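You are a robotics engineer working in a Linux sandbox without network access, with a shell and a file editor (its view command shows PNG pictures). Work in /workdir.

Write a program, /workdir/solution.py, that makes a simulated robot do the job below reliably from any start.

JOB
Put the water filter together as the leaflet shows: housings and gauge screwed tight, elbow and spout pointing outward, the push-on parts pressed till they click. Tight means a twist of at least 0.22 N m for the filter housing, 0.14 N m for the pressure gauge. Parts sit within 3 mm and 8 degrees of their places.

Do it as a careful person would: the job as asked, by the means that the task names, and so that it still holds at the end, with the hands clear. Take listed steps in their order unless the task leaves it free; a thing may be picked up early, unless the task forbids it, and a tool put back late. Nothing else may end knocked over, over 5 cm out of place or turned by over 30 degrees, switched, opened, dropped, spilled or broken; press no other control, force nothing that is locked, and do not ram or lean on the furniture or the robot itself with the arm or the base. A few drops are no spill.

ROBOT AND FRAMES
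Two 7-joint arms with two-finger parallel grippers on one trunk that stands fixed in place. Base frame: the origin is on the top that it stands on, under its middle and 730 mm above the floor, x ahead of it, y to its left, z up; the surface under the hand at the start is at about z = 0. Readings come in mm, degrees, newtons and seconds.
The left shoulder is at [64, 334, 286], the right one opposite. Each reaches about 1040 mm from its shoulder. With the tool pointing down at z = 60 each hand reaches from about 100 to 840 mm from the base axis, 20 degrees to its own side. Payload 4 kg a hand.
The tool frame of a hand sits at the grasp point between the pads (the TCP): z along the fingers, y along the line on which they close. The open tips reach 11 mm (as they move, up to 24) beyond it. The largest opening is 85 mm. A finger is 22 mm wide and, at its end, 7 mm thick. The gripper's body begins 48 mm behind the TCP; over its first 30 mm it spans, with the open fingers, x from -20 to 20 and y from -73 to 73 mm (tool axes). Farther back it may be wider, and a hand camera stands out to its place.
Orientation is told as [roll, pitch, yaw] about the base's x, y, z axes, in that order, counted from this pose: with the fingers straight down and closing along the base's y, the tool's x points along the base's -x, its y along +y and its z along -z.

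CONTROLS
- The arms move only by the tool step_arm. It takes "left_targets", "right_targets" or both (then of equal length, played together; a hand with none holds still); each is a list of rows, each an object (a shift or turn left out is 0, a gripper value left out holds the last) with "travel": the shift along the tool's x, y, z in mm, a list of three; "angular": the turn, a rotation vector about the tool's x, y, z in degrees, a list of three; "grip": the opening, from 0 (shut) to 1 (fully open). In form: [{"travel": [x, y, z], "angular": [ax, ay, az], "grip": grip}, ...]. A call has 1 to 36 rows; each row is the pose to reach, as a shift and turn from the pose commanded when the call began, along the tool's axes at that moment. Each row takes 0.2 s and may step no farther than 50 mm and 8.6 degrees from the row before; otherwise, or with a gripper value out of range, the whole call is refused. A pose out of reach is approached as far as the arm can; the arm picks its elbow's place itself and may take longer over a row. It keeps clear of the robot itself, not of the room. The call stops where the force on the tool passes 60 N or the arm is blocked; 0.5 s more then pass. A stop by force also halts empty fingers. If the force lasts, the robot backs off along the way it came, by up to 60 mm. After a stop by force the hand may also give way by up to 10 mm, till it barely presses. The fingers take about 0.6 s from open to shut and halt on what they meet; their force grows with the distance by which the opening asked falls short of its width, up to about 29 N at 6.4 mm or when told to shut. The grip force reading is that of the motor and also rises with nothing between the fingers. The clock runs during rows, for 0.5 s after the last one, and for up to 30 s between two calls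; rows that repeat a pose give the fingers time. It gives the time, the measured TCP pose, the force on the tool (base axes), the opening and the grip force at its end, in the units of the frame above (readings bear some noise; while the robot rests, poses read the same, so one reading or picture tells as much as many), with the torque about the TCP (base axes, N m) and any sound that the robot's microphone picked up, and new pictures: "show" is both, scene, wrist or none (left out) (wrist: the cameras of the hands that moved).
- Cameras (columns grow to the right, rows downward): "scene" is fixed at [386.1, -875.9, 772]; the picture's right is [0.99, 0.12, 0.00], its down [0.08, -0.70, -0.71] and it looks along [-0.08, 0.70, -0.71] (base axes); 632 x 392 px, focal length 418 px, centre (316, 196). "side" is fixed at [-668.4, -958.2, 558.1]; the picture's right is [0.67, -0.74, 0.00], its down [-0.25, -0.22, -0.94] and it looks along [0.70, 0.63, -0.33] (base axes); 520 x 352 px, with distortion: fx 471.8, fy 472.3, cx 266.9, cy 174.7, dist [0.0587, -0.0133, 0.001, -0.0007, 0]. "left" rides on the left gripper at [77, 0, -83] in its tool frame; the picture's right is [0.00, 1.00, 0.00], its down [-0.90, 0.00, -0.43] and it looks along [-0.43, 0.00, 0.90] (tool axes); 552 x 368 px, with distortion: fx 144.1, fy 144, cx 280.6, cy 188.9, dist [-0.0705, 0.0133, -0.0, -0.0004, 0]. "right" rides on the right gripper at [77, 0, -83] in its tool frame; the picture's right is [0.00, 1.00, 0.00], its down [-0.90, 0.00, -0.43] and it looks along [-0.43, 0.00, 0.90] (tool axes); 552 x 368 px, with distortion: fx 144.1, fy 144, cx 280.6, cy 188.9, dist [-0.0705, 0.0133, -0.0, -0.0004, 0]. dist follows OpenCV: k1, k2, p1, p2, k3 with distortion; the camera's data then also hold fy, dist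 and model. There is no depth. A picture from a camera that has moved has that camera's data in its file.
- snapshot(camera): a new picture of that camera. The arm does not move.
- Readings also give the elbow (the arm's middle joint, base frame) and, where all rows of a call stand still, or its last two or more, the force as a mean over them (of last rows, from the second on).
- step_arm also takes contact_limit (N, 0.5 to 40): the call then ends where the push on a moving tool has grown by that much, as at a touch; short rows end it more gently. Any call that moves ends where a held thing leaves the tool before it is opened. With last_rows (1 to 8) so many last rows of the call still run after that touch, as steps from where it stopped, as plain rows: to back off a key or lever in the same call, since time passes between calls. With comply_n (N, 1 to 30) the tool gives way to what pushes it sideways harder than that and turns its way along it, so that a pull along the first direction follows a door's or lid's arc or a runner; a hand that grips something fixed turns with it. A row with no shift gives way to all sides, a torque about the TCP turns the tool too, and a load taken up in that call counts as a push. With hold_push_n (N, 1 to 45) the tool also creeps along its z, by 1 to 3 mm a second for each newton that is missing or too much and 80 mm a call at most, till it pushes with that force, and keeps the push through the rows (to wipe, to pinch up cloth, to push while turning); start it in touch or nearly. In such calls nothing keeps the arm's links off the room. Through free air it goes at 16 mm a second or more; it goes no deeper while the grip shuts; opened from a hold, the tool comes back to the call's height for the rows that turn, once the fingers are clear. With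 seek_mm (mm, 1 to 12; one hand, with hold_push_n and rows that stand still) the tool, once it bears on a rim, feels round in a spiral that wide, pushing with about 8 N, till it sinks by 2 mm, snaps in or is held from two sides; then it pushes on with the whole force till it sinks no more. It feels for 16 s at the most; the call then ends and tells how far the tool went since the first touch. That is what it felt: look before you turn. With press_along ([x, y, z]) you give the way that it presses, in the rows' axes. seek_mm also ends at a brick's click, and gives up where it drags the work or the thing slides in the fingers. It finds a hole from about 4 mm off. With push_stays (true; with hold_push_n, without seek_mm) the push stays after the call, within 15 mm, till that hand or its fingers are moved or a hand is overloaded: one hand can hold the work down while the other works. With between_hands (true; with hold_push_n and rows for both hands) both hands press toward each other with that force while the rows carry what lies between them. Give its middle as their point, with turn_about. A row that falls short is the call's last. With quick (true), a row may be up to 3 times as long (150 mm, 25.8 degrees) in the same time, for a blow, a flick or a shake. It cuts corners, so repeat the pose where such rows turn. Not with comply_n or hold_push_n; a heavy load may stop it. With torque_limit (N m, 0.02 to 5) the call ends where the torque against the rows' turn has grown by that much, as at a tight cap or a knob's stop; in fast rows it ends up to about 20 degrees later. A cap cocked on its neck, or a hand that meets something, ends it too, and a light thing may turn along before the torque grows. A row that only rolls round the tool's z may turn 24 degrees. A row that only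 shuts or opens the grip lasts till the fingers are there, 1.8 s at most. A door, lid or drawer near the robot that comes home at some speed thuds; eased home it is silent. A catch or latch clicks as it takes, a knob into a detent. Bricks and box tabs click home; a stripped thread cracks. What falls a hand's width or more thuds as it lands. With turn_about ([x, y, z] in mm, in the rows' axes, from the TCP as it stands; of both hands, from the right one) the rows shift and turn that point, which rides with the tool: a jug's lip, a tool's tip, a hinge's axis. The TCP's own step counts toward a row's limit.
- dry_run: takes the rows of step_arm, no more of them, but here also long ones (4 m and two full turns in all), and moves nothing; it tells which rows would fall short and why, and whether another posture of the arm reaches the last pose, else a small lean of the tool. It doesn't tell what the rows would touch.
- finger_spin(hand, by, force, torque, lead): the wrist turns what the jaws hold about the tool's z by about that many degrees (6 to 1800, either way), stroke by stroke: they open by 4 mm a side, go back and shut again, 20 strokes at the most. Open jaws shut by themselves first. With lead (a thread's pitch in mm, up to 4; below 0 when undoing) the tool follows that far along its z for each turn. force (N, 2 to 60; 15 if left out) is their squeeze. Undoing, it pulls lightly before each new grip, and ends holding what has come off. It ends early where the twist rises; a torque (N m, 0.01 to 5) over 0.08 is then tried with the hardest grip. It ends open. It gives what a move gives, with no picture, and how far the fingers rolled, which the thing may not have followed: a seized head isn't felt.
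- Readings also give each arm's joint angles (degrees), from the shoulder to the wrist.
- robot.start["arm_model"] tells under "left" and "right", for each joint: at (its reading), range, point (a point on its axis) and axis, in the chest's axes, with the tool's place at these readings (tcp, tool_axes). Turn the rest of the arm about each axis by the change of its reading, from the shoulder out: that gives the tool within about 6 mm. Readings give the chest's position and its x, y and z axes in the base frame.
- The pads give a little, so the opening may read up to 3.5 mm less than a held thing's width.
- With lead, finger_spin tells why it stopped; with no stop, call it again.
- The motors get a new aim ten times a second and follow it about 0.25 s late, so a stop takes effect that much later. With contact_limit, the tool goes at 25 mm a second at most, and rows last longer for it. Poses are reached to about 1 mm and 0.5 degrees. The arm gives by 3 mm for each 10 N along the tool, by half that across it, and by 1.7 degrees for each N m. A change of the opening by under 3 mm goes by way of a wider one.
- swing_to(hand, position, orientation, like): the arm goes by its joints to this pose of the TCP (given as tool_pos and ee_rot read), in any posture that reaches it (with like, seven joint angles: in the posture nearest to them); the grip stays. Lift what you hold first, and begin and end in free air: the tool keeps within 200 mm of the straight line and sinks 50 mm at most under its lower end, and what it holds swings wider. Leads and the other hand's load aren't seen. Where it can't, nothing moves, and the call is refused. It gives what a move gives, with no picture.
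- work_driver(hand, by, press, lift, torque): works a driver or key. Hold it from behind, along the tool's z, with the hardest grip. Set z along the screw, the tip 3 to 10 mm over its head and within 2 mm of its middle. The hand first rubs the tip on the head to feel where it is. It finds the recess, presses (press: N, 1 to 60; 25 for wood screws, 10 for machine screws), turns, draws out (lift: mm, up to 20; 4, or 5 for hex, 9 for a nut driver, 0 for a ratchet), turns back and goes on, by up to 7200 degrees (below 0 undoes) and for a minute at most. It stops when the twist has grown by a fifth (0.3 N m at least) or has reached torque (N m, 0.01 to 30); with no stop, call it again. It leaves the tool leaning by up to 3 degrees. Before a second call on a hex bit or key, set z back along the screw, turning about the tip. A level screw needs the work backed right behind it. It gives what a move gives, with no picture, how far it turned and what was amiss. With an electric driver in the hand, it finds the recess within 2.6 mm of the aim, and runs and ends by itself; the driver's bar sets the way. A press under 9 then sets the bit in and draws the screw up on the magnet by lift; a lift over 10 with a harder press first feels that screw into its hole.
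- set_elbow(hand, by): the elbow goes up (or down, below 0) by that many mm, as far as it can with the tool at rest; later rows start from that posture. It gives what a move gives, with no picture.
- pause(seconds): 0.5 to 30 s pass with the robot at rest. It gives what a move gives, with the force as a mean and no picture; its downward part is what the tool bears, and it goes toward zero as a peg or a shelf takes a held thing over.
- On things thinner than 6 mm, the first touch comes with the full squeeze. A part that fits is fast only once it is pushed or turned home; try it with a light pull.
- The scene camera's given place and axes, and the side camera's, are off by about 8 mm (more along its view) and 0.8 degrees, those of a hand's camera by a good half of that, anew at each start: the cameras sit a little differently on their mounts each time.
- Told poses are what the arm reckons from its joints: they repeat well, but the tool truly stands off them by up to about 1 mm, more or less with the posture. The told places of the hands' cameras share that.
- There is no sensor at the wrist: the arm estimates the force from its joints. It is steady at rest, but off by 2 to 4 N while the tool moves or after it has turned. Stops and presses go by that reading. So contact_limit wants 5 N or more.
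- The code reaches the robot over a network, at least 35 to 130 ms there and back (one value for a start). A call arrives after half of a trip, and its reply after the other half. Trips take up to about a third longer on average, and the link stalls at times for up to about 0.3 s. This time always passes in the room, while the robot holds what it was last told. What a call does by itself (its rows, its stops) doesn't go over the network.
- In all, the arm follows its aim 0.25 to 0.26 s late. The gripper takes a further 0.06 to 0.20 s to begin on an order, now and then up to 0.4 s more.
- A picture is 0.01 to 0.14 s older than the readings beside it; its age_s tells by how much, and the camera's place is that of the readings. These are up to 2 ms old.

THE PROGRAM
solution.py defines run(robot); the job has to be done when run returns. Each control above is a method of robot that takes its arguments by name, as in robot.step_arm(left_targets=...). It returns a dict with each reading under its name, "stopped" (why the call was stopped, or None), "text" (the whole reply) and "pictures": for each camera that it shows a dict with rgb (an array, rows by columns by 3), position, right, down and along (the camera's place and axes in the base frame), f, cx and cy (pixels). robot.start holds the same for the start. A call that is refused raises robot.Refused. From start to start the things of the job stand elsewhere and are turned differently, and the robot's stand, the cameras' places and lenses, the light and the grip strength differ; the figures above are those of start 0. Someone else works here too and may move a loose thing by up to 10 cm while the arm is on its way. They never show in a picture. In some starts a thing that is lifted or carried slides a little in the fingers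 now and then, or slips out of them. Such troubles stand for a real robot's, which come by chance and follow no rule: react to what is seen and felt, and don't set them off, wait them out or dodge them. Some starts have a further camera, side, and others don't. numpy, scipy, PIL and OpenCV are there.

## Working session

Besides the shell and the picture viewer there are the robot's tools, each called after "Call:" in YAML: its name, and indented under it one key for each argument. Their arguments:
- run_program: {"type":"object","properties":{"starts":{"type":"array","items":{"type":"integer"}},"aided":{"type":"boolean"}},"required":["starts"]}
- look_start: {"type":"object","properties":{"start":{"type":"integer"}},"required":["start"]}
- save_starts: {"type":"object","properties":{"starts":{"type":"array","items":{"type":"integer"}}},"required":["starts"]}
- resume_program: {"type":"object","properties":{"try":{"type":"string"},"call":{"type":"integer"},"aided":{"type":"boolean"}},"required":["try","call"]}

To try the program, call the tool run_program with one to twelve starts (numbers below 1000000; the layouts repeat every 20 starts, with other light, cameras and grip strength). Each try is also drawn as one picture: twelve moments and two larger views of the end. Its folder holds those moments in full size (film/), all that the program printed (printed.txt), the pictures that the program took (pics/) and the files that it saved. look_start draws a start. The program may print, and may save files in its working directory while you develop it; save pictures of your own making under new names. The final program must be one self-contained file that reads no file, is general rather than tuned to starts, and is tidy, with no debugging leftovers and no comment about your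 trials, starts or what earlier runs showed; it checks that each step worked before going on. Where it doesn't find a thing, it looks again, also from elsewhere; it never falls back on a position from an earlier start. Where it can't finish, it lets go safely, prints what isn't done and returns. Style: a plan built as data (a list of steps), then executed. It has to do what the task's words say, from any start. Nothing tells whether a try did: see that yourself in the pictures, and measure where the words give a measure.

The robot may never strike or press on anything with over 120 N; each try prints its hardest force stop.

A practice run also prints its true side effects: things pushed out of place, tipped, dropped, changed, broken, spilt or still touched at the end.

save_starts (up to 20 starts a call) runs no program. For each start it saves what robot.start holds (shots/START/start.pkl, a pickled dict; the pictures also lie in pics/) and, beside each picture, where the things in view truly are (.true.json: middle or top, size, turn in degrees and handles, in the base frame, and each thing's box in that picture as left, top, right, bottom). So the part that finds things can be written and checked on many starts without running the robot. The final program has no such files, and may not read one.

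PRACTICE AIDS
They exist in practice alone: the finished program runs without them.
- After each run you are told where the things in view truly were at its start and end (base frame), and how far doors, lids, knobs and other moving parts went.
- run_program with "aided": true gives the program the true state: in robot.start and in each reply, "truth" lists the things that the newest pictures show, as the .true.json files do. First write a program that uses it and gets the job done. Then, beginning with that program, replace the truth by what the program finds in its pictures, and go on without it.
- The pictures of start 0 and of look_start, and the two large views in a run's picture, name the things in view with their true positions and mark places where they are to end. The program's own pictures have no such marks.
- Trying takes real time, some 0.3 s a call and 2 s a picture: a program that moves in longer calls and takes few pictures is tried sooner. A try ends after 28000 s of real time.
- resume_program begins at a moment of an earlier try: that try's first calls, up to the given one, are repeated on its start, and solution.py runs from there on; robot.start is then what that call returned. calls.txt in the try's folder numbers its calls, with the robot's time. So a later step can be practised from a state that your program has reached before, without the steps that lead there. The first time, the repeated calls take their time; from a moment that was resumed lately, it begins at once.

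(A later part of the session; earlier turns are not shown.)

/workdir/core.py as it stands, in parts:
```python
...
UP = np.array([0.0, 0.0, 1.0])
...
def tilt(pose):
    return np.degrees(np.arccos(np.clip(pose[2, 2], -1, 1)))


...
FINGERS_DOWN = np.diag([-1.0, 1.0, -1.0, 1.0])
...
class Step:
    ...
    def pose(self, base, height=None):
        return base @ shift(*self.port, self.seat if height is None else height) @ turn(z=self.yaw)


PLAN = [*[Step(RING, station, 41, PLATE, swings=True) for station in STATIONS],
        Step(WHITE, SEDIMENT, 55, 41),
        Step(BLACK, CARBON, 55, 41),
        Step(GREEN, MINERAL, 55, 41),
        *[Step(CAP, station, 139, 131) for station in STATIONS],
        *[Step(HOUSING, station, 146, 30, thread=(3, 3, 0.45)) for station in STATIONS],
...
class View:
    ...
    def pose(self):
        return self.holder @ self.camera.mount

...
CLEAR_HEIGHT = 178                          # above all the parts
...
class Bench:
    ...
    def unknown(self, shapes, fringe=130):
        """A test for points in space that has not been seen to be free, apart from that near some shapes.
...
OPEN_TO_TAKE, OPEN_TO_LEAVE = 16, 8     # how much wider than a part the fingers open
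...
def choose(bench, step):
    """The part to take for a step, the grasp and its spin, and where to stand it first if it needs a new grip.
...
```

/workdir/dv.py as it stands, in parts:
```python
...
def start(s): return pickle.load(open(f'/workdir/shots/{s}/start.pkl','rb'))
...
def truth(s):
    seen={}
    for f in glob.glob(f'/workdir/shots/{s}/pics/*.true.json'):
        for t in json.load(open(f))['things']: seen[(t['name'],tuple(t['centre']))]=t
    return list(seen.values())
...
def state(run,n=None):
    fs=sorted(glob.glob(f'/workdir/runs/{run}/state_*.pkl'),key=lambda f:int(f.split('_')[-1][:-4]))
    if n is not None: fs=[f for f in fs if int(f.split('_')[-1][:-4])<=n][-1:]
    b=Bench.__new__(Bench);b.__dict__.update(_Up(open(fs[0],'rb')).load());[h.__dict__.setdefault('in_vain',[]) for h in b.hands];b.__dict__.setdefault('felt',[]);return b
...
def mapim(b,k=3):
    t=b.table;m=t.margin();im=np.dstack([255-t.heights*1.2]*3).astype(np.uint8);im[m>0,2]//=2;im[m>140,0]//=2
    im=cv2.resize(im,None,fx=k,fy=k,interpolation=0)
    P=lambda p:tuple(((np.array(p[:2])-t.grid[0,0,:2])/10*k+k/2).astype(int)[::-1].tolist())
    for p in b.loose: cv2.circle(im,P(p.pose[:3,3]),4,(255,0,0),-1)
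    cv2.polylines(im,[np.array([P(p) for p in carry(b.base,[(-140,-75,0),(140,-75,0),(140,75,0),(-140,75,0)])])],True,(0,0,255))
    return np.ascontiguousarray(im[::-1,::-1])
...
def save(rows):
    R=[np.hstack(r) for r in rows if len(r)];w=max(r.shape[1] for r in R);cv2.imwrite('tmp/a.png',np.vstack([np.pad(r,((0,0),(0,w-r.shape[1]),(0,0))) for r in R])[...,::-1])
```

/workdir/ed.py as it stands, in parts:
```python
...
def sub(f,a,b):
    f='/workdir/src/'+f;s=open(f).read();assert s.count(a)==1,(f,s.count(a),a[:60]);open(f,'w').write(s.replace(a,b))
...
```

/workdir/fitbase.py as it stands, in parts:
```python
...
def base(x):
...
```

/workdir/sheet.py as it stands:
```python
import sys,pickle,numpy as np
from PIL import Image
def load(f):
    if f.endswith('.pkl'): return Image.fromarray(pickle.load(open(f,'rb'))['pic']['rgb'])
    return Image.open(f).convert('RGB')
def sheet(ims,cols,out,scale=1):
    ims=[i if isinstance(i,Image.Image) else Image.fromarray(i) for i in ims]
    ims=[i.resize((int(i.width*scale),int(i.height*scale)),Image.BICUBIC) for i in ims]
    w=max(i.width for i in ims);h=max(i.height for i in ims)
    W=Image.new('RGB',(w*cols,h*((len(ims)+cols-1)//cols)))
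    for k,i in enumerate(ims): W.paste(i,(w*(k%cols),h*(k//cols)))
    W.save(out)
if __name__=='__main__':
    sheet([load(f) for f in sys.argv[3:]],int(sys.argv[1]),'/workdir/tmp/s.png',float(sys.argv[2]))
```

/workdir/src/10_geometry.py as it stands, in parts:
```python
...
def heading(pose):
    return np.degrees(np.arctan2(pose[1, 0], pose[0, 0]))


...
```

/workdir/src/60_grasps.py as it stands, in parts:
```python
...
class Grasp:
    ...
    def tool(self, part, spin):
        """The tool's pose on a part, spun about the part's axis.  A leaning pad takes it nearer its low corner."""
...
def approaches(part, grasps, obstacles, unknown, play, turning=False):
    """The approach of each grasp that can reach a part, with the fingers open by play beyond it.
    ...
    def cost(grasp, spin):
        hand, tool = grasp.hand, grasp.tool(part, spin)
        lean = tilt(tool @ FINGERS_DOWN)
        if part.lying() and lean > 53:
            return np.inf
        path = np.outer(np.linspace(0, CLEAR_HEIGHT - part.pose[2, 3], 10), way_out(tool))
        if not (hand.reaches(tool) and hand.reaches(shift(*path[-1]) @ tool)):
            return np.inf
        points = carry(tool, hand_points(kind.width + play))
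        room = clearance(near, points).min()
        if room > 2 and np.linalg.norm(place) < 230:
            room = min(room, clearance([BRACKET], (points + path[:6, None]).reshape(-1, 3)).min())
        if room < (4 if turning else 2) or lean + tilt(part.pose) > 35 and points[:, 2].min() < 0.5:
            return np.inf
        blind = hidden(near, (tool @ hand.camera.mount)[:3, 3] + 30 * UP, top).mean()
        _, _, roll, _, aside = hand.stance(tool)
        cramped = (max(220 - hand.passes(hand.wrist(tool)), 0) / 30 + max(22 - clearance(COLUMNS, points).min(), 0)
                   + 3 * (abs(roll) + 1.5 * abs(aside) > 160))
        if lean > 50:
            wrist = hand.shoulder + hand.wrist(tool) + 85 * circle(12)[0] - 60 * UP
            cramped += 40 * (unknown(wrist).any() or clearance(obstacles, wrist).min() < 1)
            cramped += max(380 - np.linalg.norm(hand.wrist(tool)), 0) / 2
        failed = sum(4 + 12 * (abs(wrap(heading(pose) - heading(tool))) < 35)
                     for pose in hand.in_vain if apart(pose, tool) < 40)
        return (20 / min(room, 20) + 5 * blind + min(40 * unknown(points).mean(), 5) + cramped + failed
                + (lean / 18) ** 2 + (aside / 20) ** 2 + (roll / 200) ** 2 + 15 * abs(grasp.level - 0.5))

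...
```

```bash
cd /workdir && cat src/85_base.py src/90_run.py src/20_parts.py; cat build.sh
```

```text
# ---------------------------------------------------------------- placing the base

GIVE = 9    # how far the base lags behind the hand that drags it


def workable(bench, base):
    """Whether a nearly upright hand could do every step, with a little to spare, if the base stood at that pose."""
    trial = copy(bench)
    for offset, index in product(8 * circle(4)[0], reversed(range(len(PLAN)))):
        step, trial.base, trial.loose, trial.done = PLAN[index], shift(*offset) @ base, [], PLAN[:index]
        part, turning = Part(step.kind, step.pose(trial.base)), bool(step.thread)
        if not any(approaches(part, [grasp], trial.obstacles(part), np.zeros_like, opening(step.kind, turning), turning)
                   for grasp in grasps_for(part, bench.sighted) if abs(grasp.lean) <= 15):
            return False
    return True


def track(bench, goal):
    """Where the base's plate is on its straight way to a goal."""
    return [Block((-140, -75, 0), (140, 75, PLATE), pose) for pose in np.linspace(bench.base, goal, 5)[1:]]


def in_the_way(bench, goal):
    plates = track(bench, goal)
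    return [part for part in bench.loose
            if min(clearance(plates, shape.place[None, :3, 3]) - shape.radius for shape in part.footprint()) < 18]


def base_goal(bench):
    """The workable pose to which the base is slid most easily; it keeps its distance from the rack."""
    unknown = bench.unknown(FIXTURES + [shape for part in bench.loose for shape in part.bulk()])
    plate = lattice(np.linspace(-140, 140, 29), np.linspace(-75, 75, 16), [10]).reshape(-1, 3)
    from_rack = min(clearance(bench.rack, carry(bench.base, plate)).min() - 5, 100)

    def effort(goal):
        passed = np.vstack([carry(block.place, plate) for block in track(bench, goal)])
        if clearance(bench.rack, passed).min() < from_rack or clearance(FIXTURES, passed).min() < 15:
            return np.inf
        around = carry(goal, plate * (1.15, 1.3, 1))
        return apart(goal, bench.base) + 80 * len(in_the_way(bench, goal)) + 2000 * unknown(around).mean()

    if workable(bench, bench.base):
        return bench.base
    goals = [shift(*way) @ bench.base for way in lattice(*[range(-180, 181, 15)] * 2).reshape(-1, 2)]
    ranked = sorted(zip(map(effort, goals), goals), key=lambda option: option[0])
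    return next((goal for cost, goal in ranked if np.isfinite(cost) and workable(bench, goal)), bench.base)


def slide_base(bench, goal):
    """Drags the base by its middle socket, unless something has moved in the meantime."""
    handle = Part(HANDLE, bench.base @ shift(*CARBON, PLATE))
    source = bench.approaches(handle, OPEN_TO_TAKE)
    way = shift(*(goal - bench.base)[:3, 3])
    grasps = [grasp for grasp in source if grasp.hand.reaches(way @ grasp.tool(handle, source[grasp].spin))]
    if not grasps:
        raise Trouble("the filter base cannot be slid to a handier place")
    grasp = min(grasps, key=lambda grasp: source[grasp].cost)
    hand, tool = grasp.hand, grasp.tool(handle, source[grasp].spin)
    bench.send(hand, shift(z=CLEAR_HEIGHT - PLATE) @ tool)
    view = hand.look()
    if bench.follow_base(view, hand) and bench.unchanged(view, goal):
        hand.move(shift(z=35) @ tool, width=HANDLE.width + OPEN_TO_TAKE)
        hand.move(tool, pace=5, contact_limit=10)
        hand.check_at(tool)
        hand.grip(0)
        hand.move(shift(*GIVE * unit(way[:3, 3])) @ way @ tool, pace=4, contact_limit=40)
        hand.grip(HANDLE.width + OPEN_TO_TAKE)
        hand.rise()
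        bench.base = way @ bench.base
        bench.follow_base(hand.look(), hand)


def place_base(bench):
    """Beside an arm's column some ports are out of reach, so the base is first slid to a handier place."""
    goal = base_goal(bench)
    for _ in range(10):
        if apart(goal, bench.base) < 7 or apart(goal, bench.base) < 20 and workable(bench, bench.base):
            return
        parts = in_the_way(bench, goal)
        if parts:
            move_aside(bench, parts[0], track(bench, goal))
        else:
            slide_base(bench, goal)
    raise Trouble("the filter base did not get to its place")


# ---------------------------------------------------------------- the job

def back_off(bench):
    """Lifts the hands clear and stands what they hold on the table."""
    for hand in bench.hands:
        if hand.held:
            hand.lift(20, pace=3)
            hand.rise()
            cost, _, pose = stopover(bench, hand.held.kind, {hand.grasp: Approach(0, 0)})
            if not np.isfinite(cost):
                raise DeadEnd(f"there is no room to put the {hand.held.kind.name} down")
            stand_down(bench, hand, pose)
        hand.rise()


def carry_out(bench, step):
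    fit_part(bench, fetch(bench, step), step)
    bench.done.append(step)


def persist(action, bench, *details):
    """Tries an action up to eight times, and looks for what has got lost in between."""
    for attempt in range(8):
        try:
            back_off(bench)
            if attempt:
                bench.find_missing()
            action(bench, *details)
            return
        except (Trouble, bench.robot.Refused) as trouble:
            if isinstance(trouble, DeadEnd) or attempt == 7:
                raise


def run(robot):
    bench = Bench(robot)
    try:
        bench.set_up()
        if not bench.done:
            persist(place_base, bench)
        for step in PLAN[len(bench.done):]:
            persist(carry_out, bench, step)
    except (Trouble, robot.Refused) as trouble:
        print(f"Stopped: {trouble}. Not done:", ", ".join(step.kind.name for step in PLAN[len(bench.done):]))
    with suppress(Trouble, robot.Refused):
        back_off(bench)
    for hand in bench.hands:
        with suppress(Trouble, robot.Refused):
            hand.park()
# ---------------------------------------------------------------- the kit

PLATE = 26
SEDIMENT, CARBON, MINERAL = STATIONS = (-85, 30), (0, 30), (85, 30)
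INLET, PRESSURE, MONTH, FLOW, OUTLET = (-116, -46), (-60, -46), (0, -46), (58, -46), (116, -46)

SOCKET = [Cylinder(23, PLATE, 41), Cylinder(6, 41, 55, rims="top")]
BASE = [Block((-139.5, -74.7, 0.5), (139.5, 74.7, 25)),
        Block((-25, -12.5, 25), (25, -1.6, PLATE), top_only=True, solid=False),
        Block((60, -12.5, 25), (110, -1.6, PLATE), top_only=True, solid=False),
        *[Cylinder(23, PLATE, 41, shift(*s)) for s in STATIONS],
        *[Cylinder(6, 41, 55, shift(*s), "top") for s in STATIONS],
        Cylinder(11.1, PLATE, 40, shift(*INLET)), rim(7.5, 40, shift(*INLET)),
        Cylinder(12, PLATE, 27, shift(*PRESSURE), "bottom", sides=False),
        Cylinder(6, PLATE, 33, shift(*MONTH)),
        Block((-11.4, -11.4, PLATE), (11.4, 11.4, 34.9), shift(*FLOW)),
        Block((-8.6, -8.6, PLATE), (8.6, 8.6, 34.9), shift(*FLOW), top_only=True, solid=False),
        Cylinder(10.4, PLATE, 33, shift(*OUTLET), "bottom"), Cylinder(6.2, 34, 52, shift(*OUTLET), "none")]


# The arms' columns and the camera pole with its bracket.
COLUMNS = [Cylinder(50, 0, 650, shift(60, 330)), Cylinder(50, 0, 650, shift(60, -330))]
BRACKET = Ledge((-75, -27, 80), (72, 27, 108))
FIXTURES = [*COLUMNS, Cylinder(46, 0, 85), BRACKET, Cylinder(16, 0, 650, shift(z=85) @ turn(y=-20))]


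@dataclass(frozen=True, eq=False)
class Kind:
    name: str
    radius: float
    height: float
    width: float            # between the fingers
    grip: float             # the height of the finger tips above its underside
    face: tuple             # what shows from above: colour, inner and outer radius, height
    shapes: list
    flank: str = None       # the colour of its side, where that tells it from others
    period: int = 0         # the turn after which it looks the same; 0 if it is round
    arm: tuple = None       # what stands out along its x: colour, from where to where, height


def cartridge(colour, flank):
    shapes = [Cylinder(17.4, 0, 83, rims="bottom"), Cylinder(18, 83, 90), Cylinder(5.7, 90, 97.5, rims="top")]
    return Kind(colour + " cartridge", 18, 98, 36, 70, ("white", 9, 18, 90), shapes, flank)


RING = Kind("sealing ring", 28, 4, 56, -2, ("cord", 24, 28, 2), [Hoop(26.3, 1.9)])
WHITE, BLACK, GREEN = cartridge("white", "cream"), cartridge("black", "black"), cartridge("green", "green")
CAP = Kind("centering cap", 21.5, 15, 43, 5, ("blue", 0, 21.5, 15), [rim(21.3, 14.8)])
HOUSING = Kind("filter housing", 28, 124, 56, 104, ("white", 0, 27, 124),
               [Cylinder(25.4, 104, 124, rims="top", sides=False), Cylinder(27, 14, 104, rims="none", solid=False),
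                rim(24.2, 14)])
COLLAR = Kind("spout collar", 18, 8, 36, 1.5, ("black", 11, 18, 8), [Cylinder(17.7, 0, 8), rim(11, 8)])
VALVE = Kind("valve", 11.3, 32, 16, 13, ("brass", 0, 9, 16),
             [Block((-8, -8, 0), (8, 8, 20)), Cylinder(3, 20, 30.5, rims="top")], period=90)
SCREEN = Kind("inlet screen", 7, 24, 14, 17, ("white", 0, 7, 24), [Cylinder(6.9, 0, 24)])
MARKER = Kind("month marker", 17, 14, 34, 4, ("yellow", 0, 17, 14), [Cylinder(16.7, 0.8, 14)])
GAUGE = Kind("pressure gauge", 18, 28, 36, 15, ("white", 0, 16.5, 28), [rim(17, 28)])
KNOB = Kind("valve knob", 14.5, 18, 29, 5, ("red", 0, 14, 18), [Cylinder(13.8, 2, 18)])
ELBOW = Kind("inlet elbow", 15.5, 40, 31, 16, ("grey", 0, 14, 40),
             [Cylinder(15.4, 0, 38.7, rims="bottom"), rim(12.7, 40), Cylinder(6.9, 29, 33.2, shift(z=31) @ turn(y=90)),
              Cylinder(6.2, 15, 29, shift(z=31) @ turn(y=90), "none")], period=360, arm=("blue", 29, 34, 31))
SPOUT = Kind("spout", 13, 139, 21, 114, ("chrome", 0, 10, 139),
             [Cylinder(12.6, 0, 21, rims="bottom"), Cylinder(10.3, 21, 139.4, rims="top"),
              Cylinder(3.8, 10, 64, shift(z=131) @ turn(y=90), "none"),
              Cylinder(3.8, 0, 17, shift(63, 0, 131) @ turn(y=150), "top")],
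             period=360, arm=("chrome", 18, 68, 131))
HANDLE = Kind("middle socket", 23, 29, 46, 3, ("grey", 6, 23, 15), SOCKET)      # by which the base is slid

# In the order in which they are looked for: those that are hard to mistake come first.
KINDS = HOUSING, CAP, GREEN, BLACK, WHITE, RING, MARKER, KNOB, GAUGE, ELBOW, COLLAR, SPOUT, SCREEN, VALVE
RACK_TOP = 17       # the rings come on the bars of a rack


@dataclass(eq=False)
class Part:
    kind: Kind
    pose: np.ndarray

    def lying(self):
        return tilt(self.pose) > 25

    def middle(self):
        return carry(self.pose, self.kind.height / 2 * UP)

    def footprint(self):
        return self.bulk() if self.lying() else self.bulk()[:1]

    def bulk(self):
        """Standing shapes that enclose it."""
        kind = self.kind
        if self.lying():
            ends = carry(self.pose, np.outer(np.linspace(0.1, 0.9, 5), kind.height * UP))
            return [Cylinder(kind.radius, -kind.radius, kind.radius, shift(*point)) for point in ends]
        shapes = [Cylinder(kind.radius, 0, kind.height, self.pose)]
        if kind.arm:
            shapes.append(Block((0, -7, kind.height - 20), (kind.arm[2] + 2, 7, kind.height - 2), self.pose))
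        return shapes


@dataclass(frozen=True, eq=False)
class Step:
    """One part goes on.  Heights are those of its underside."""
    kind: Kind
    port: tuple
    mouth: float            # where it first meets what it goes on
    seat: float             # where it is home
    swings: bool = False    # it tips between the pads at the lightest touch
    clicks: bool = False
    frail: bool = False     # what it goes on unlatches at a small strain
    yaw: float = 0          # on the base, for a part that is not round
    thread: tuple = None    # pitch, turns, and the twist in N m at which to stop

    def pose(self, base, height=None):
        return base @ shift(*self.port, self.seat if height is None else height) @ turn(z=self.yaw)


PLAN = [*[Step(RING, station, 41, PLATE, swings=True) for station in STATIONS],
        Step(WHITE, SEDIMENT, 55, 41),
        Step(BLACK, CARBON, 55, 41),
        Step(GREEN, MINERAL, 55, 41),
        *[Step(CAP, station, 139, 131) for station in STATIONS],
        *[Step(HOUSING, station, 146, 30, thread=(3, 3, 0.45)) for station in STATIONS],
        Step(COLLAR, OUTLET, 34, PLATE),
        Step(VALVE, FLOW, 35, PLATE, clicks=True),
        Step(SCREEN, INLET, 40, PLATE),
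        Step(GAUGE, PRESSURE, 40, 29, thread=(1.5, 4, 0.3)),
        Step(MARKER, MONTH, 34, PLATE, clicks=True),
        Step(KNOB, FLOW, 57, 46, clicks=True, frail=True),
        Step(ELBOW, INLET, 50, PLATE, clicks=True, yaw=180),
        Step(SPOUT, OUTLET, 54, 34, clicks=True)]


#!/bin/bash
# ./build.sh final | ./build.sh [state.pkl] [extra.py]
cd /workdir; cat src/*.py > core.py
if [ "$1" = final ]; then cp core.py solution.py; else (cat core.py devhook.py; echo "RESUME='${1:+/workdir/$1}'"; cat b_full.py $2) > solution.py; fi
python3 -m py_compile solution.py
```

```bash
cd /workdir && ls runs | grep -E "start(5|25|45|65|105)$"; ls shots | tr '\n' ' '; cat dv.py; cat src/40_table.py; grep -n "def hand_points" -A22 src/*.py
```

```text
022_start45
023_start65
024_start65
025_start65
026_start65
030_start65
032_start65
034_start65
036_start105
0 1 10 11 12 13 14 15 16 17 18 19 2 3 4 5 6 7 8 9 import pickle,json,glob,time,sys
from core import *
from sheet import sheet
np.set_printoptions(suppress=True,linewidth=200,precision=2)
def start(s): return pickle.load(open(f'/workdir/shots/{s}/start.pkl','rb'))
def toolpose(d,h):
    T=shift(*d[h+'_tool_pos']);T[:3,:3]=Rotation.from_euler('xyz',d[h+'_ee_rot'],degrees=True).as_matrix();return T@FINGERS_DOWN
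def start_views(d):
    V={}
    for n,p in d['pictures'].items():
        if n in('left','right'): T=toolpose(d,n);V[n]=View(p,Camera(p,T),T,d[n+'_gripper_width'])
        else: V[n]=View(p,Camera(p))
    return V
def truth(s):
    seen={}
    for f in glob.glob(f'/workdir/shots/{s}/pics/*.true.json'):
        for t in json.load(open(f))['things']: seen[(t['name'],tuple(t['centre']))]=t
    return list(seen.values())
def draw(v,sh,T,k=3,crop=None,im=None,col=(255,0,255)):
    if im is None: im=cv2.resize(v.rgb,None,fx=k,fy=k,interpolation=cv2.INTER_CUBIC)
    C=inverse(v.pose)@T;P,_=outline(sh,inverse(C)[:3,3]);uv0=v.pixels(carry(C,P));uv=(uv0+.5)*k-.5
    for p in np.clip(uv[v.shows(uv0)],-99,9999): cv2.circle(im,(int(round(p[0])),int(round(p[1]))),1 if k>1 else 0,col,-1)
    if crop:
        c=(uv.min(0)+uv.max(0))/2;im=cv2.getRectSubPix(im,(crop,crop),(float(round(c[0])),float(round(c[1]))))
    return im
def log(run):
    f=open(sorted(glob.glob(f'/workdir/runs/{run}/log.pkl'))[-1],'rb');L=[]
    while True:
        try: e=pickle.load(f)
        except Exception: return L
        for p in (e[2].get('pictures') or {}).values(): p['rgb']=cv2.imdecode(p['rgb'],-1)
        L.append(e)
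def log_views(L,cams=None):
    st=L[0][2];V=start_views(st);cams=cams or {n:v.camera for n,v in V.items()};out=[];last=st
    for i,(name,kw,r,t) in enumerate(L):
        if 'clock' in r: last=r
        for n,p in (r.get('pictures') or {}).items():
            v=View(p,cams[n],toolpose(last,n),last[n+'_gripper_width']) if n in('left','right') else View(p,cams[n]);v.name=n;v.i=i;v.truth=r.get('truth');out.append(v)
    return out
def data():
    D=pickle.load(open('/workdir/tmp/data.pkl','rb'))
    for d in D.values():
        for v in d['views']: v.image=None;v.memory={}
    return D
def wake(d):
    for v in d['views']: v.image=v.rgb.astype(np.float32)@OPPONENT.T
import core as _core, re
class _Up(pickle.Unpickler):
    def persistent_load(s,p): return None if p[0]=='robot' else KINDS[p[1]] if p[0]=='kind' else PLAN[p[1]] if p[0]=='step' else getattr(_core,p[1])
def state(run,n=None):
    fs=sorted(glob.glob(f'/workdir/runs/{run}/state_*.pkl'),key=lambda f:int(f.split('_')[-1][:-4]))
    if n is not None: fs=[f for f in fs if int(f.split('_')[-1][:-4])<=n][-1:]
    b=Bench.__new__(Bench);b.__dict__.update(_Up(open(fs[0],'rb')).load());[h.__dict__.setdefault('in_vain',[]) for h in b.hands];b.__dict__.setdefault('felt',[]);return b
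def view_at(L,i,b):
    j=i
    while 'clock' not in L[j][2] or 'left_tool_pos' not in L[j][2]: j-=1
    last=L[j][2];n=L[i][1]['camera'];h=[h for h in b.hands if h.side==n][0]
    v=View(L[i][2]['pictures'][n],h.camera,toolpose(last,n),last[n+'_gripper_width']);v.name=n;v.i=i;return v
def trace(run):
    return [(int(m[1]),m[2]) for m in (re.match(r'\[(\d+)\|\d+\] +(.*)',l) for l in open(f'/workdir/runs/{run}/trace.txt')) if m]
def rect(v,centre,size=60,px=400,up=(0,0,1)):
    """undistorted view aimed at centre; returns image, projector"""
    e=v.pose[:3,3];z=unit(centre-e);x=unit(np.cross(v.pose[:3,1],z));y=np.cross(z,x);d=np.linalg.norm(centre-e)
    g=(np.arange(px)-px/2)*size/px
    P=centre+g[None,:,None]*x+g[:,None,None]*y
    im=sample(v.rgb,v.project(P),cv2.INTER_CUBIC)
    def pr(Q):
        r=Q-e;return np.c_[r@x,r@y]/(r@z)[:,None]*d*px/size+px/2
    return im,pr
def over(v,shapes,T,centre,size=70,px=400,col=(255,0,255),gamma=1,both=False):
    im,pr=rect(v,centre,size,px)
    if gamma!=1: im=(255*(im/255.)**gamma).astype(np.uint8)
    im0=im.copy()
    P,_=outline(shapes,carry(inverse(T),v.pose[:3,3]))
    for p in pr(carry(T,P)): cv2.circle(im,(int(round(p[0])),int(round(p[1]))),1,col,-1)
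    return (im0,im) if both else im
class Replay:
    class Refused(Exception): pass
    class End(Exception): pass
    def __init__(s,L,end=9999): s.L=L;s.start=L[0][2];s.n=0;s.end=end
    def __getattr__(s,name):
        def f(**kw):
            s.n+=1
            if s.n>s.end or s.L[s.n][0]!=name: raise s.End()
            return s.L[s.n][2]
        return f
def mapim(b,k=3):
    t=b.table;m=t.margin();im=np.dstack([255-t.heights*1.2]*3).astype(np.uint8);im[m>0,2]//=2;im[m>140,0]//=2
    im=cv2.resize(im,None,fx=k,fy=k,interpolation=0)
    P=lambda p:tuple(((np.array(p[:2])-t.grid[0,0,:2])/10*k+k/2).astype(int)[::-1].tolist())
    for p in b.loose: cv2.circle(im,P(p.pose[:3,3]),4,(255,0,0),-1)
    cv2.polylines(im,[np.array([P(p) for p in carry(b.base,[(-140,-75,0),(140,-75,0),(140,75,0),(-140,75,0)])])],True,(0,0,255))
    return np.ascontiguousarray(im[::-1,::-1])
def views_of(run,a,z,b=None):
    L=log(run);b=b or state(run,max(z,min(int(f.split('_')[-1][:-4]) for f in glob.glob(f'runs/{run}/state_*.pkl'))))
    return b,[view_at(L,i,b) for i in range(a,z+1) if L[i][0]=='snapshot' and L[i][1]['camera'] in('left','right')]
def txt(im,s): cv2.putText(im,str(s),(3,15),0,.5,(255,0,0),1);return im
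def save(rows):
    R=[np.hstack(r) for r in rows if len(r)];w=max(r.shape[1] for r in R);cv2.imwrite('tmp/a.png',np.vstack([np.pad(r,((0,0),(0,w-r.shape[1]),(0,0))) for r in R])[...,::-1])
# ---------------------------------------------------------------- the table

def learn_colours(views, base):
    """Takes a camera's white from the base's plate and its wood colour from the table around it."""
    def tones_at(points):
        seen = [(view, view.project(carry(base, points))) for view in views]
        return np.vstack([sample(view.tones(), pixels)[view.shows(pixels)] for view, pixels in seen])

    camera = views[0].camera
    plate = tones_at(lattice(range(-125, 126, 5), range(-60, 61, 5), [PLATE]).reshape(-1, 3))
    around = lattice(range(-260, 261, 8), range(-200, 201, 8), [0]).reshape(-1, 3)
    camera.white = np.median(plate[plate[:, 0] >= np.percentile(plate[:, 0], 40)], 0)
    camera.wood = np.median(tones_at(around[(abs(around[:, :2]) > (160, 95)).any(1)]), 0) - camera.white


def bare_wood(view):
    """1 where a picture shows the table's wood."""
    colour, wood = (view.tones() - view.camera.white)[..., 1:], view.camera.wood[1:]
    along, across = colour @ wood / (wood @ wood), colour @ (-wood[1], wood[0]) / (wood @ wood)
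    return cv2.medianBlur(((along > 0.5) & (along < 1.7) & (abs(across) < 0.25)).astype(np.float32), 5)


class Table:
    """A map of the table that tells for each cell how high a thing on it may be."""
    CELL, UNKNOWN = 10, 200

    def __init__(self):
        self.grid = lattice(range(-350, 1050, self.CELL), range(-1300, 1300, self.CELL), [0])[:, :, 0]
        self.heights = np.full(self.grid.shape[:2], self.UNKNOWN, np.float32)

    def at(self, layer, points):
        """The values of a map layer under points."""
        cells = np.round((points[..., :2] - self.grid[0, 0, :2]) / self.CELL).astype(int)
        cells = np.clip(cells, 0, np.array(layer.shape) - 1)
        return layer[cells[..., 0], cells[..., 1]]

    def distance(self, point):
        return np.linalg.norm(self.grid[..., :2] - point[:2], axis=2)

    def clearance(self, shapes):
        return clearance(shapes, self.grid.reshape(-1, 3)).reshape(self.heights.shape)

    def hull(self, points):
        """True for the cells that lie between some points."""
        cells = np.round((np.array(points)[:, 1::-1] - self.grid[0, 0, 1::-1]) / self.CELL).astype(np.int32)
        return cv2.fillConvexPoly(np.zeros(self.heights.shape, np.uint8), cv2.convexHull(cells), 1) > 0

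    def sight(self, view, height, steepness):
        """1 where a view shows the cells from well above, fading to 0 at that slope of its rays."""
        points = self.grid + height * UP
        ray = view.pose[:3, 3] - points
        slope = np.hypot(ray[..., 0], ray[..., 1]) / np.maximum(ray[..., 2], 1)
        return view.shows(view.project(points)) * np.clip(2 * (steepness - slope), 0, 1)

    def take_in(self, view):
        """The air is free wherever the wood shows through it."""
        wood = bare_wood(view)
        for height in range(0, self.UNKNOWN, 25):
            free = (sample(wood, view.project(self.grid + height * UP)) > 0.9) & (self.sight(view, height, 2) > 0)
            self.heights[free] = np.minimum(self.heights[free], height)

    def margin(self):
        """How far each cell lies inside the open table; small things on it don't count."""
        patches, _ = ndimage.label(ndimage.binary_opening(self.heights == 0, np.ones((3, 3))))
        top = patches == 1 + np.bincount(patches.ravel(), minlength=2)[1:].argmax()
        top = ndimage.binary_fill_holes(ndimage.binary_closing(top, iterations=3))
        return ndimage.distance_transform_edt(top) * self.CELL


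src/10_geometry.py:249:def hand_points(width):
src/10_geometry.py-250-    """Points on the edges and undersides of the hand, in the tool's frame."""
src/10_geometry.py-251-    points = []
src/10_geometry.py-252-    for block in gripper_blocks(width) + WRIST_BLOCKS:
src/10_geometry.py-253-        spans = [np.linspace(a, b, int((b - a) / 8) + 2) for a, b in zip(block.low[:2], block.high[:2])]
src/10_geometry.py-254-        points.append(carry(block.place, np.vstack([block.lines[0], lattice(*spans, block.high[2:]).reshape(-1, 3)])))
src/10_geometry.py-255-    return np.vstack(points)
src/10_geometry.py-256-
src/10_geometry.py-257-
```

```bash
cd /workdir && for r in $(ls runs | grep -E "start(5|25|45|65)$"); do echo $r; tail -3 runs/$r/printed.txt | cut -c1-200; grep -i spout runs/$r/trace.txt | head -5 | cut -c1-200; done; cat tn.sh; ./tn.sh 036_start105 995 1040 | cut -c1-220 | head -50
```

```text
022_start45
TypeError: list indices must be integers or slices, not str

real 943
[56|227] SEARCH 20 missing ['spout'] [('filter housing', [351, -307, 0, 0]), ('filter housing', [187, -296, 0, 0]), ('filter housing', [441, -114, 0, 0]), ('centering cap', [443, 42, 0, 0]), ('centeri
023_start65
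ValueError: need at least one array to concatenate

real 999
[19|64]  look left [ 230.  -230.   325.9 -135. ] ['filter housing', 'spout']
[21|90]  look left [110.  100.  325.9 180. ] ['filter housing', 'spout']
[23|102]  look left [ 470.  -100.   325.9    0. ] ['spout']
[25|120]  look left [290.  360.  325.9  90. ] ['spout']
[29|137]  look left [ 280.  -220.   325.9  -90. ] ['spout']
024_start65
<run_path>.DeadEnd: the sealing ring does not go down to its seat

real 440
[19|63]  look left [ 230.  -230.   325.9 -135. ] ['filter housing', 'valve', 'spout']
[21|81]  look left [110.  100.  325.9 180. ] ['filter housing', 'spout']
[23|92]  look left [ 470.  -100.   325.9    0. ] ['spout']
[25|107]  look left [290.  360.  325.9  90. ] ['spout']
[29|122]  look left [ 280.  -220.   325.9  -90. ] ['spout']
025_start65
  swing None [-30.   1. -29.  -1.  -0.  -0.   1.]
Stopped: no spout was found. Not done: spout
real 2648
[19|61]  look left [ 230.  -230.   325.9 -135. ] ['filter housing', 'spout']
[21|86]  look left [110.  100.  325.9 180. ] ['filter housing', 'spout']
[23|96]  look left [ 470.  -100.   325.9    0. ] ['spout']
[25|111]  look left [290.  360.  325.9  90. ] ['spout']
[29|125]  look left [ 280.  -220.   325.9  -90. ] ['spout']
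026_start65
497 [283.8, -56.9, 153.2] [-3.9, 11.8, -1.3] [-0.46, 0.07, -0.11] 56.0 22.8 [{'name': 'filter housing', 'centre': [284.0, -54.0, 94.0], 'size': [56.0, 56.0, 124.0], 'yaw': 121.0, 'tilt': 0, 'foot_top_
501 [281.6, -52.5, 155.6] [-1.2, 0.0, 2.4] [-0.12, -0.14, -0.01] 56.0 22.3 [{'name': 'filter housing', 'centre': [284.0, -54.0, 95.0], 'size': [56.0, 56.0, 124.0], 'yaw': -121.0, 'tilt': 0, 'foot_top_
502 [283.9, -56.3, 153.7] [-0.8, 8.4, 1.0] [-0.13, 0.7, 0.04] 56.0 22.2 [{'name': 'filter housing', 'centre': [284.0, -54.0, 93.0], 'size': [56.0, 56.0, 124.0], 'yaw': -1.0, 'tilt': 0, 'foot_top_z': [
030_start65
  swing None [28. -1. 28.  1.  1. -0. -0.]
Stopped: the spout is out of reach. Not done: spout
real 3246
[46|201] SURVEY 16 missing ['spout'] [('housing', 442, -115), ('housing', 352, -308), ('housing', 186, -295), ('cap', 444, 42), ('cap', 16, 133), ('cap', 316, 327), ('cartridge', 447, -36), ('cartridg
[100|640] SEARCH spout 33 []
[562|1403] STEP 12 spout collar real 2183
[562|1403] CHOOSE 12 spout collar (240, -175, 4, 0) ('left', 'lean', 8, 'tw', 0, 'yaw', -60) via None
[880|1873] STEP 19 spout real 2691
032_start65
Stopped: no spout was found. Not done: spout
real 2362
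[4|1874] STEP 19 spout real 4
[54|2161] SEARCH spout 17 []
[54|2161] TROUBLE no spout was found
[57|2161] STEP 19 spout real 441
[107|2453] STEP 19 spout real 820
034_start65
REF 1116 swing_to it found no way there; nothing moved
FAILED 18  the inlet elbow is out of reach
real 4629
[46|209] SURVEY 16 missing ['spout'] [('housing', 352, -308), ('housing', 442, -115), ('housing', 186, -295), ('cap', 444, 41), ('cap', 16, 133), ('cap', 316, 327), ('cartridge', 447, -36), ('cartridg
[59|248] SEARCH spout 19 [('spout', 328, 487, 11, 91)]
[677|1480] STEP 12 spout collar real 2811
[677|1480] CHOOSE 12 spout collar (239, -175, 4, 0) ('left', 'lean', 4, 'tw', 0, 'yaw', -50) via None
[692|1536] CHOOSE 12 spout collar (239, -175, 4, 0) ('left', 'lean', 4, 'tw', 0, 'yaw', -70) via None
#!/bin/bash
# tn.sh RUN a b
awk -F'[][|]' "\$2>=$2 && \$2<=$3" runs/$1/trace.txt | grep -vE "${4:-guess|look |follow True|base True|stroke}" | sed -E "s/\|[0-9]+\]//; s/ +/ /g; s/\[ /[/g" | cut -c2-125
996 peck 4 caught 40.0 found [-0.6 1.5] []
998 press 7 [205.6 147.9 26.1] -> [205.6 147.9 26.1] 
998 on [205.6 147.9 26.1] ['snap']
1001 seated [-0.6 -0.6 1.4 0. 0. -0.9] sup 0.74 0.75 ['snap']
1005 STEP 19 spout real 3947
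1005 CHOOSE 19 spout (327, 487, 12, 91) ('left', 'lean', -55, 'tw', 276, 'yaw', 0) via [440. -110. 0. 0.]
1007 TROUBLE the left hand did not get where it was sent
1010 STEP 19 spout real 3968
1010 CHOOSE 19 spout (327, 487, 12, 91) ('left', 'lean', 46, 'tw', 96, 'yaw', 0) via [240. -220. 0. -60.]
1012 LOST [('spout', array([261.2, 510.2, 13.1, 70.4]))] sup 0.27 like 0.91
1032 SEARCH spout 9 []
1032 follow False [0. 0. 0. 0.] sup 0.12 like 0.00grep: runs/026_start65/trace.txt: No such file or directory
```

```bash
cd /workdir && cat > t50.py <<'E'
from dv import *
b=state('036_start105',1005)
print([(p.kind.name,p.pose[:3,3],p.pose[:3,2]) for p in b.loose], b.base[:3,3], heading(b.base))
im=mapim(b,4)
d=start(5)
ims=[cv2.resize(d['pictures'][n]['rgb'],None,fx=2,fy=2) for n in d['pictures'] if n in('scene',)]
print(im.shape)
save([[im[100:460,100:900]],ims])
for t in truth(5):
    print(t['name'],t['centre'],t['size'],t.get('yaw'),t.get('tilt'))
E
python3 t50.py; sed -n 225,257p src/10_geometry.py
```

```text
[('spout', array([261.21, 510.19,  13.1 ]), array([ 0.94, -0.34, -0.02]))] [251.8   30.34   0.  ] -90.26367744583897
(560, 1040, 3)
filter base [255.0, 30.0, 28.0] [280.0, 150.0, 55.0] -90.0 0
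sealing ring [208.0, 444.0, 19.0] [56.0, 56.0, 4.0] 88.0 0
white cartridge [96.0, 65.0, 49.0] [36.0, 36.0, 98.0] 74.0 0
centering cap [16.0, 134.0, 8.0] [43.0, 43.0, 15.0] -120.0 0
sealing ring [205.0, 364.0, 19.0] [56.0, 56.0, 4.0] 88.0 0
black cartridge [353.0, 236.0, 49.0] [36.0, 36.0, 98.0] 92.0 0
centering cap [444.0, 42.0, 8.0] [43.0, 43.0, 15.0] 173.0 0
sealing ring [202.0, 284.0, 19.0] [56.0, 56.0, 4.0] 88.0 0
green cartridge [447.0, -36.0, 49.0] [36.0, 36.0, 98.0] -11.0 0
centering cap [316.0, 327.0, 8.0] [43.0, 43.0, 15.0] 12.0 0
inlet screen [381.0, 153.0, 12.0] [14.0, 14.0, 24.0] 8.0 0
spout collar [239.0, -175.0, 4.0] [36.0, 36.0, 8.0] -156.0 0
filter housing [441.0, -114.0, 62.0] [56.0, 56.0, 124.0] -10.0 0
filter housing [351.0, -308.0, 62.0] [56.0, 56.0, 124.0] -85.0 0
filter housing [187.0, -296.0, 62.0] [56.0, 56.0, 124.0] 105.0 0
inlet elbow [153.0, -156.0, 20.0] [50.0, 31.0, 40.0] 143.0 0


def gripper_blocks(width):
    tip, half = tip_reach(width), width / 2
    blocks = [Block((-20, -40, -100), (20, 40, -48))]
    for side in (turn(), turn(z=180)):
        blocks += [Block((-11, half, tip - 38), (11, half + 7.5, tip), side),
                   Block((-8, half + 7, tip - 38), (8, half + 14, tip - 6), side),
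                   Block((-17, half - 2, tip - 54), (17, half + 34, tip - 38), side),
                   Block((-19.5, max(half - 16, 0), -52), (19.5, 47 + 0.31 * width, tip - 54), side),
                   Block((-15, 20, -90), (15, 62 + 0.12 * width, -52), side)]
    return blocks


WRIST_BLOCKS = [Block((-55, -15, -118), (-28, 15, -82)),     # box on the back
                Block((64, -14, -114), (101, 14, -82)),      # hand camera
                Block((30, -45, -175), (86, 45, -135)),      # sensor head
                Block((-42, -42, -300), (42, 42, -200)),     # wrist
                Block((-38, -16, -200), (38, 16, -100)),     # the round body, as three blocks
                Block((-16, -38, -200), (16, 38, -100)),
                Block((-28, -28, -200), (28, 28, -100))]


@lru_cache
def hand_points(width):
    """Points on the edges and undersides of the hand, in the tool's frame."""
    points = []
    for block in gripper_blocks(width) + WRIST_BLOCKS:
        spans = [np.linspace(a, b, int((b - a) / 8) + 2) for a, b in zip(block.low[:2], block.high[:2])]
        points.append(carry(block.place, np.vstack([block.lines[0], lattice(*spans, block.high[2:]).reshape(-1, 3)])))
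    return np.vstack(points)
```

View /workdir/tmp/a.png

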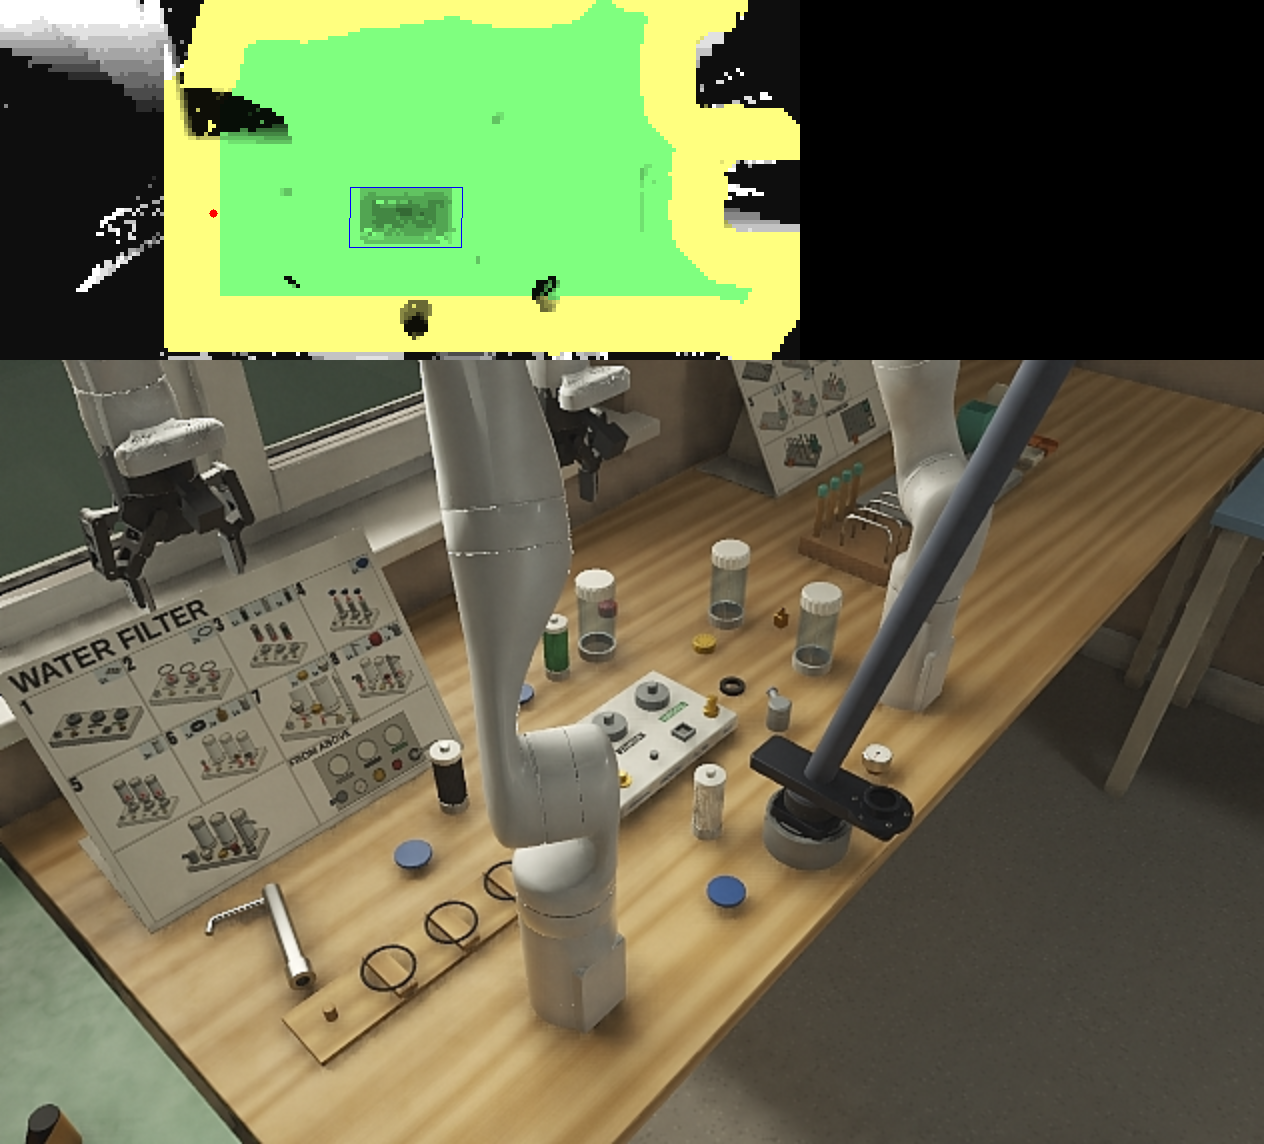

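```bash
cd /workdir && cp -r src src_1910 && cat ed.py && cat > e1.py <<'E'
from ed import *
sub('60_grasps.py','''        if lean > 50:
            wrist =''','''        if lean > 25:
            cramped += 500 * unknown(points + CLEAR_HEIGHT * UP).mean()
        if lean > 50:
            wrist =''')
E
python3 e1.py && ./build.sh final && cat > t51.py <<'E'
from dv import *
b=state('036_start105',1005)
p=b.loose[0]
t=time.time()
S=b.approaches(p,OPEN_TO_TAKE)
for g,w in sorted(S.items(),key=lambda x:x[1].cost): print(g.hand.side,g.lean,round(g.twist),g.level,round(w.cost,1),round(tilt(g.tool(p,w.spin)@FINGERS_DOWN)))
part,g,spin,stand=choose(b,PLAN[19]);print(g.hand.side,g.lean,g.twist,spin,stand,time.time()-t)
E
python3 t51.py
```

```text
import re
def sub(f,a,b):
    f='/workdir/src/'+f;s=open(f).read();assert s.count(a)==1,(f,s.count(a),a[:60]);open(f,'w').write(s.replace(a,b))
def fn(f,name,new):
    """replace a function or method"""
    f='/workdir/src/'+f;s=open(f).read()
    m=re.search(r'^( *)def '+name+r'\(.*\n(?:(?:\1 +.*)?\n)*',s,re.M);assert m,name
    tail=re.search(r'\n*$',m[0])[0]
    open(f,'w').write(s[:m.start()]+(new.strip('\n')+tail if new else '')+s[m.end():])
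left 78 96 0.53 3.4 13
left -78 276 0.53 5.5 13
left 60 96 0.3 49.7 31
left -65 276 0.3 54.6 26
left 60 96 0.53 98.2 31
left -55 276 0.3 103.9 36
left 46 96 0.3 105.5 45
left -65 276 0.53 115.8 26
left -55 276 0.53 168.8 36
left 60 96 0.7 169.4 31
left -65 276 0.7 176.5 26
left 46 96 0.53 178.5 45
left -55 276 0.7 233.9 36
left 46 96 0.7 250.8 45
left -78 276.0 0 [[   1.    0.    0.  440.]
 [   0.    1.    0. -110.]
 [   0.    0.    1.    0.]
 [   0.    0.    0.    1.]] 11.455106973648071
```

```bash
cd /workdir && for r in runs/03[456]_start*; do f=$r/trace.txt; [ -f $f ] || continue; n=$(grep -n "STEP 19" $f | head -1 | cut -d: -f1); [ -z "$n" ] && continue; if tail -n +$n $f | grep -qE "peck|does not"; then echo "== $r"; tail -n +$n $f | grep -vE "guess|look |follow True|base True|stroke" | sed -E "s/\|[0-9]+\]//; s/ +/ /g; s/\[ /[/g" | cut -c2-115 | head -24; fi; done; sed -n 1,200p b_full.py | grep -n "measure_load" -A8 | head -30
```

```text
== runs/035_start83
876 STEP 19 spout real 2196
876 CHOOSE 19 spout (16, 207, 69, 0) ('right', 'lean', 8, 'tw', -20, 'yaw', 0) via None
889 follow False [-0.3 0.2 0. 159.2] sup 0.76 like 0.57
889 CHOOSE 19 spout (17, 206, 69, 0) ('right', 'lean', 8, 'tw', 160, 'yaw', 0) via None
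892 follow False [-0.2 -1. 0. -160.3] sup 0.70 like 0.56
892 CHOOSE 19 spout (16, 205, 69, 0) ('right', 'lean', 8, 'tw', -20, 'yaw', 0) via None
899 follow False [0.3 0.1 0. 160. ] sup 0.74 like 0.68
899 CHOOSE 19 spout (17, 206, 69, 0) ('right', 'lean', 8, 'tw', 160, 'yaw', 0) via None
902 follow False [-0.3 -0.5 0. -159.4] sup 0.65 like 0.68
902 CHOOSE 19 spout (17, 205, 69, 0) ('right', 'lean', 8, 'tw', -20, 'yaw', 0) via None
909 follow False [0.2 0.5 0. 160. ] sup 0.75 like 0.79
909 CHOOSE 19 spout (17, 206, 69, 0) ('right', 'lean', 8, 'tw', 160, 'yaw', 0) via None
912 follow False [-0.4 -1.1 0. -161.3] sup 0.69 like 0.68
912 CHOOSE 19 spout (16, 205, 69, 0) ('right', 'lean', 8, 'tw', -20, 'yaw', 0) via None
919 follow False [0.2 1.2 0. 160. ] sup 0.71 like 0.74
919 CHOOSE 19 spout (17, 207, 69, 0) ('right', 'lean', -22, 'tw', 20, 'yaw', 0) via None
922 follow False [2.4 -0.4 0. -157.2] sup 0.58 like 0.17
922 CHOOSE 19 spout (19, 206, 69, 0) ('right', 'lean', 15, 'tw', -20, 'yaw', 0) via None
929 follow False [0.6 0.2 0. 159.6] sup 0.75 like 0.72
929 CHOOSE 19 spout (17, 206, 69, 0) ('right', 'lean', 8, 'tw', 160, 'yaw', 0) via None
932 follow False [-0.3 -0.9 0. -160.3] sup 0.67 like 0.62
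932 CHOOSE 19 spout (16, 205, 69, 0) ('right', 'lean', 8, 'tw', -20, 'yaw', 0) via None
939 follow False [0.1 0.3 0. 160. ] sup 0.74 like 0.95
939 CHOOSE 19 spout (17, 206, 69, 0) ('right', 'lean', 8, 'tw', 160, 'yaw', 0) via None
== runs/036_start101
1003 STEP 19 spout real 3769
1003 CHOOSE 19 spout (287, 491, 70, 0) ('left', 'lean', 0, 'tw', -20, 'yaw', 0) via None
1017 load [0.6 -0.5 0. 0. -0. -1.5] sup 0.67 0.67
1019 load [0.3 -0.1 0. -0. -0. 0.3] sup 0.67 0.67
1022 press 7 [293.7 175.5 52.8] -> [293.8 175.5 52.8] 
1052 peck 10 caught 52.8 found [0.5 0.6] []
1054 press 7 [295.2 177.6 34.7] -> [295.2 177.6 34.7] 
1054 on [295.2 177.6 34.7] ['snap']
1057 seated [-0.1 -0.1 1.5 0. 0. 0.2] sup 0.73 0.62 ['snap']
== runs/036_start111
1074 STEP 19 spout real 4067
1074 CHOOSE 19 spout (148, 703, 70, 0) ('left', 'lean', 0, 'tw', -20, 'yaw', 0) via None
1091 load [0.3 0.2 0. -0. -0. -0.4] sup 0.62 0.62
1093 load [-0. -0. 0. -0. -0. -0.] sup 0.69 0.69
1096 press 7 [211.8 34.7 53.2] -> [211.7 34. 53. ] 
1204 peck 36 caught 53.0 found [1.1 2.2] []
1206 press 7 [213.3 38.2 34.8] -> [213.3 38.1 34.8] 
1206 on [213.3 38.1 34.8] []
1207 press 12 [213.3 38.1 34.8] -> [213.1 37.5 34.7] 
1208 press 20 [213.1 37.5 34.7] -> [213.7 34.2 33.2] 
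1208 TROUBLE the spout does not click home
1216 load [-1.2 0.7 0. -0. -0. -0.4] sup 0.37 0.37
1220 stood ('spout', 439, 219, 68, 0)
1221 STEP 19 spout real 4343
1221 CHOOSE 19 spout (440, 220, 70, 0) ('left', 'lean', 0, 'tw', 0, 'yaw', 0) via None
1223 LOST [('spout', array([440., 220., 0., 0.]))] sup 0.30 like 0.00
1234 SEARCH spout 4 [('spout', 481, 179, 11, 91)]
1234 CHOOSE 19 spout (481, 179, 11, 91) ('left', 'lean', -55, 'tw', 276, 'yaw', 0) via [490. 20. 0. 0.]
1245 load [-0.2 1.2 0. -0. -0. 0.3] sup 0.49 0.49
1250 stood ('spout', 490, 21, 67, 0)
1250 CHOOSE 19 spout (490, 20, 70, 0) ('left', 'lean', 0, 'tw', 0, 'yaw', 0) via None
1262 load [0.5 -0.1 0. 0. 0. -1.1] sup 0.65 0.66
1264 load [0.1 -0.2 0. -0. -0. -0.1] sup 0.62 0.64
1267 press 7 [212.7 33.3 53. ] -> [212.6 32.7 52.9] 
23:_wrap(None,'measure_load',lambda r,b,hand,*a:_say(' load',_six(inverse(b[0])@hand.held.pose),'sup %.2f %.2f'%(_A[b[1]][1],max(x[1] for x in _A[b[1]:]))),lambda hand,*a:(hand.held.pose,len(_A)))
24-_wrap(Hand,'press',lambda r,b,s,f,**k:_say(' press',f,'seek' if k else '',b,'->',s.load()[:3,3] if s.held else s.pose[:3,3],r.get('heard') or '',(r['stopped'] or '')[30:70]),lambda s,*a,**k:s.load()[:3,3] if s.held else s.pose[:3,3])
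25-_wrap(None,'stroke',lambda r,b,hand,axis,angle,*a,**k:k and _say(' stroke',angle,round(r[0]),r[1],'F',_R[0].last[hand.side+'_force'],'T',_R[0].last[hand.side+'_ft_torque'][2],_R[0].last.get('heard') or ''))
26-_wrap(None,'check_seated',lambda r,b,*a:_say(' seated',_A[-2][0],'sup %.2f %.2f'%(_A[-2][1],_A[-1][1]),a[1].sounds))
27-_wrap(None,'peck',lambda r,b,hand,aim:_say(' peck',(_R[0].n-b[0])//3,'caught %.1f'%b[1],'found',(hand.pose-aim)[:2,3],hand.sounds),lambda hand,aim:(_R[0].n,hand.load()[2,3]))
28-_wrap(None,'put_on',lambda r,b,hand,*a:_say(' on',hand.load()[:3,3],hand.sounds))
29-_wrap(None,'press_till_click',lambda r,b,hand,*a:_say(' click',_R[0].n-b,hand.sounds),lambda *a:_R[0].n)
30-_wrap(None,'back_off',None,lambda bench:[bench.robot.snapshot(camera=c) for c in ('left','right','scene')])
31-_wrap(Trouble,'__init__',None,lambda s,*a:_say('TROUBLE',*a))
```

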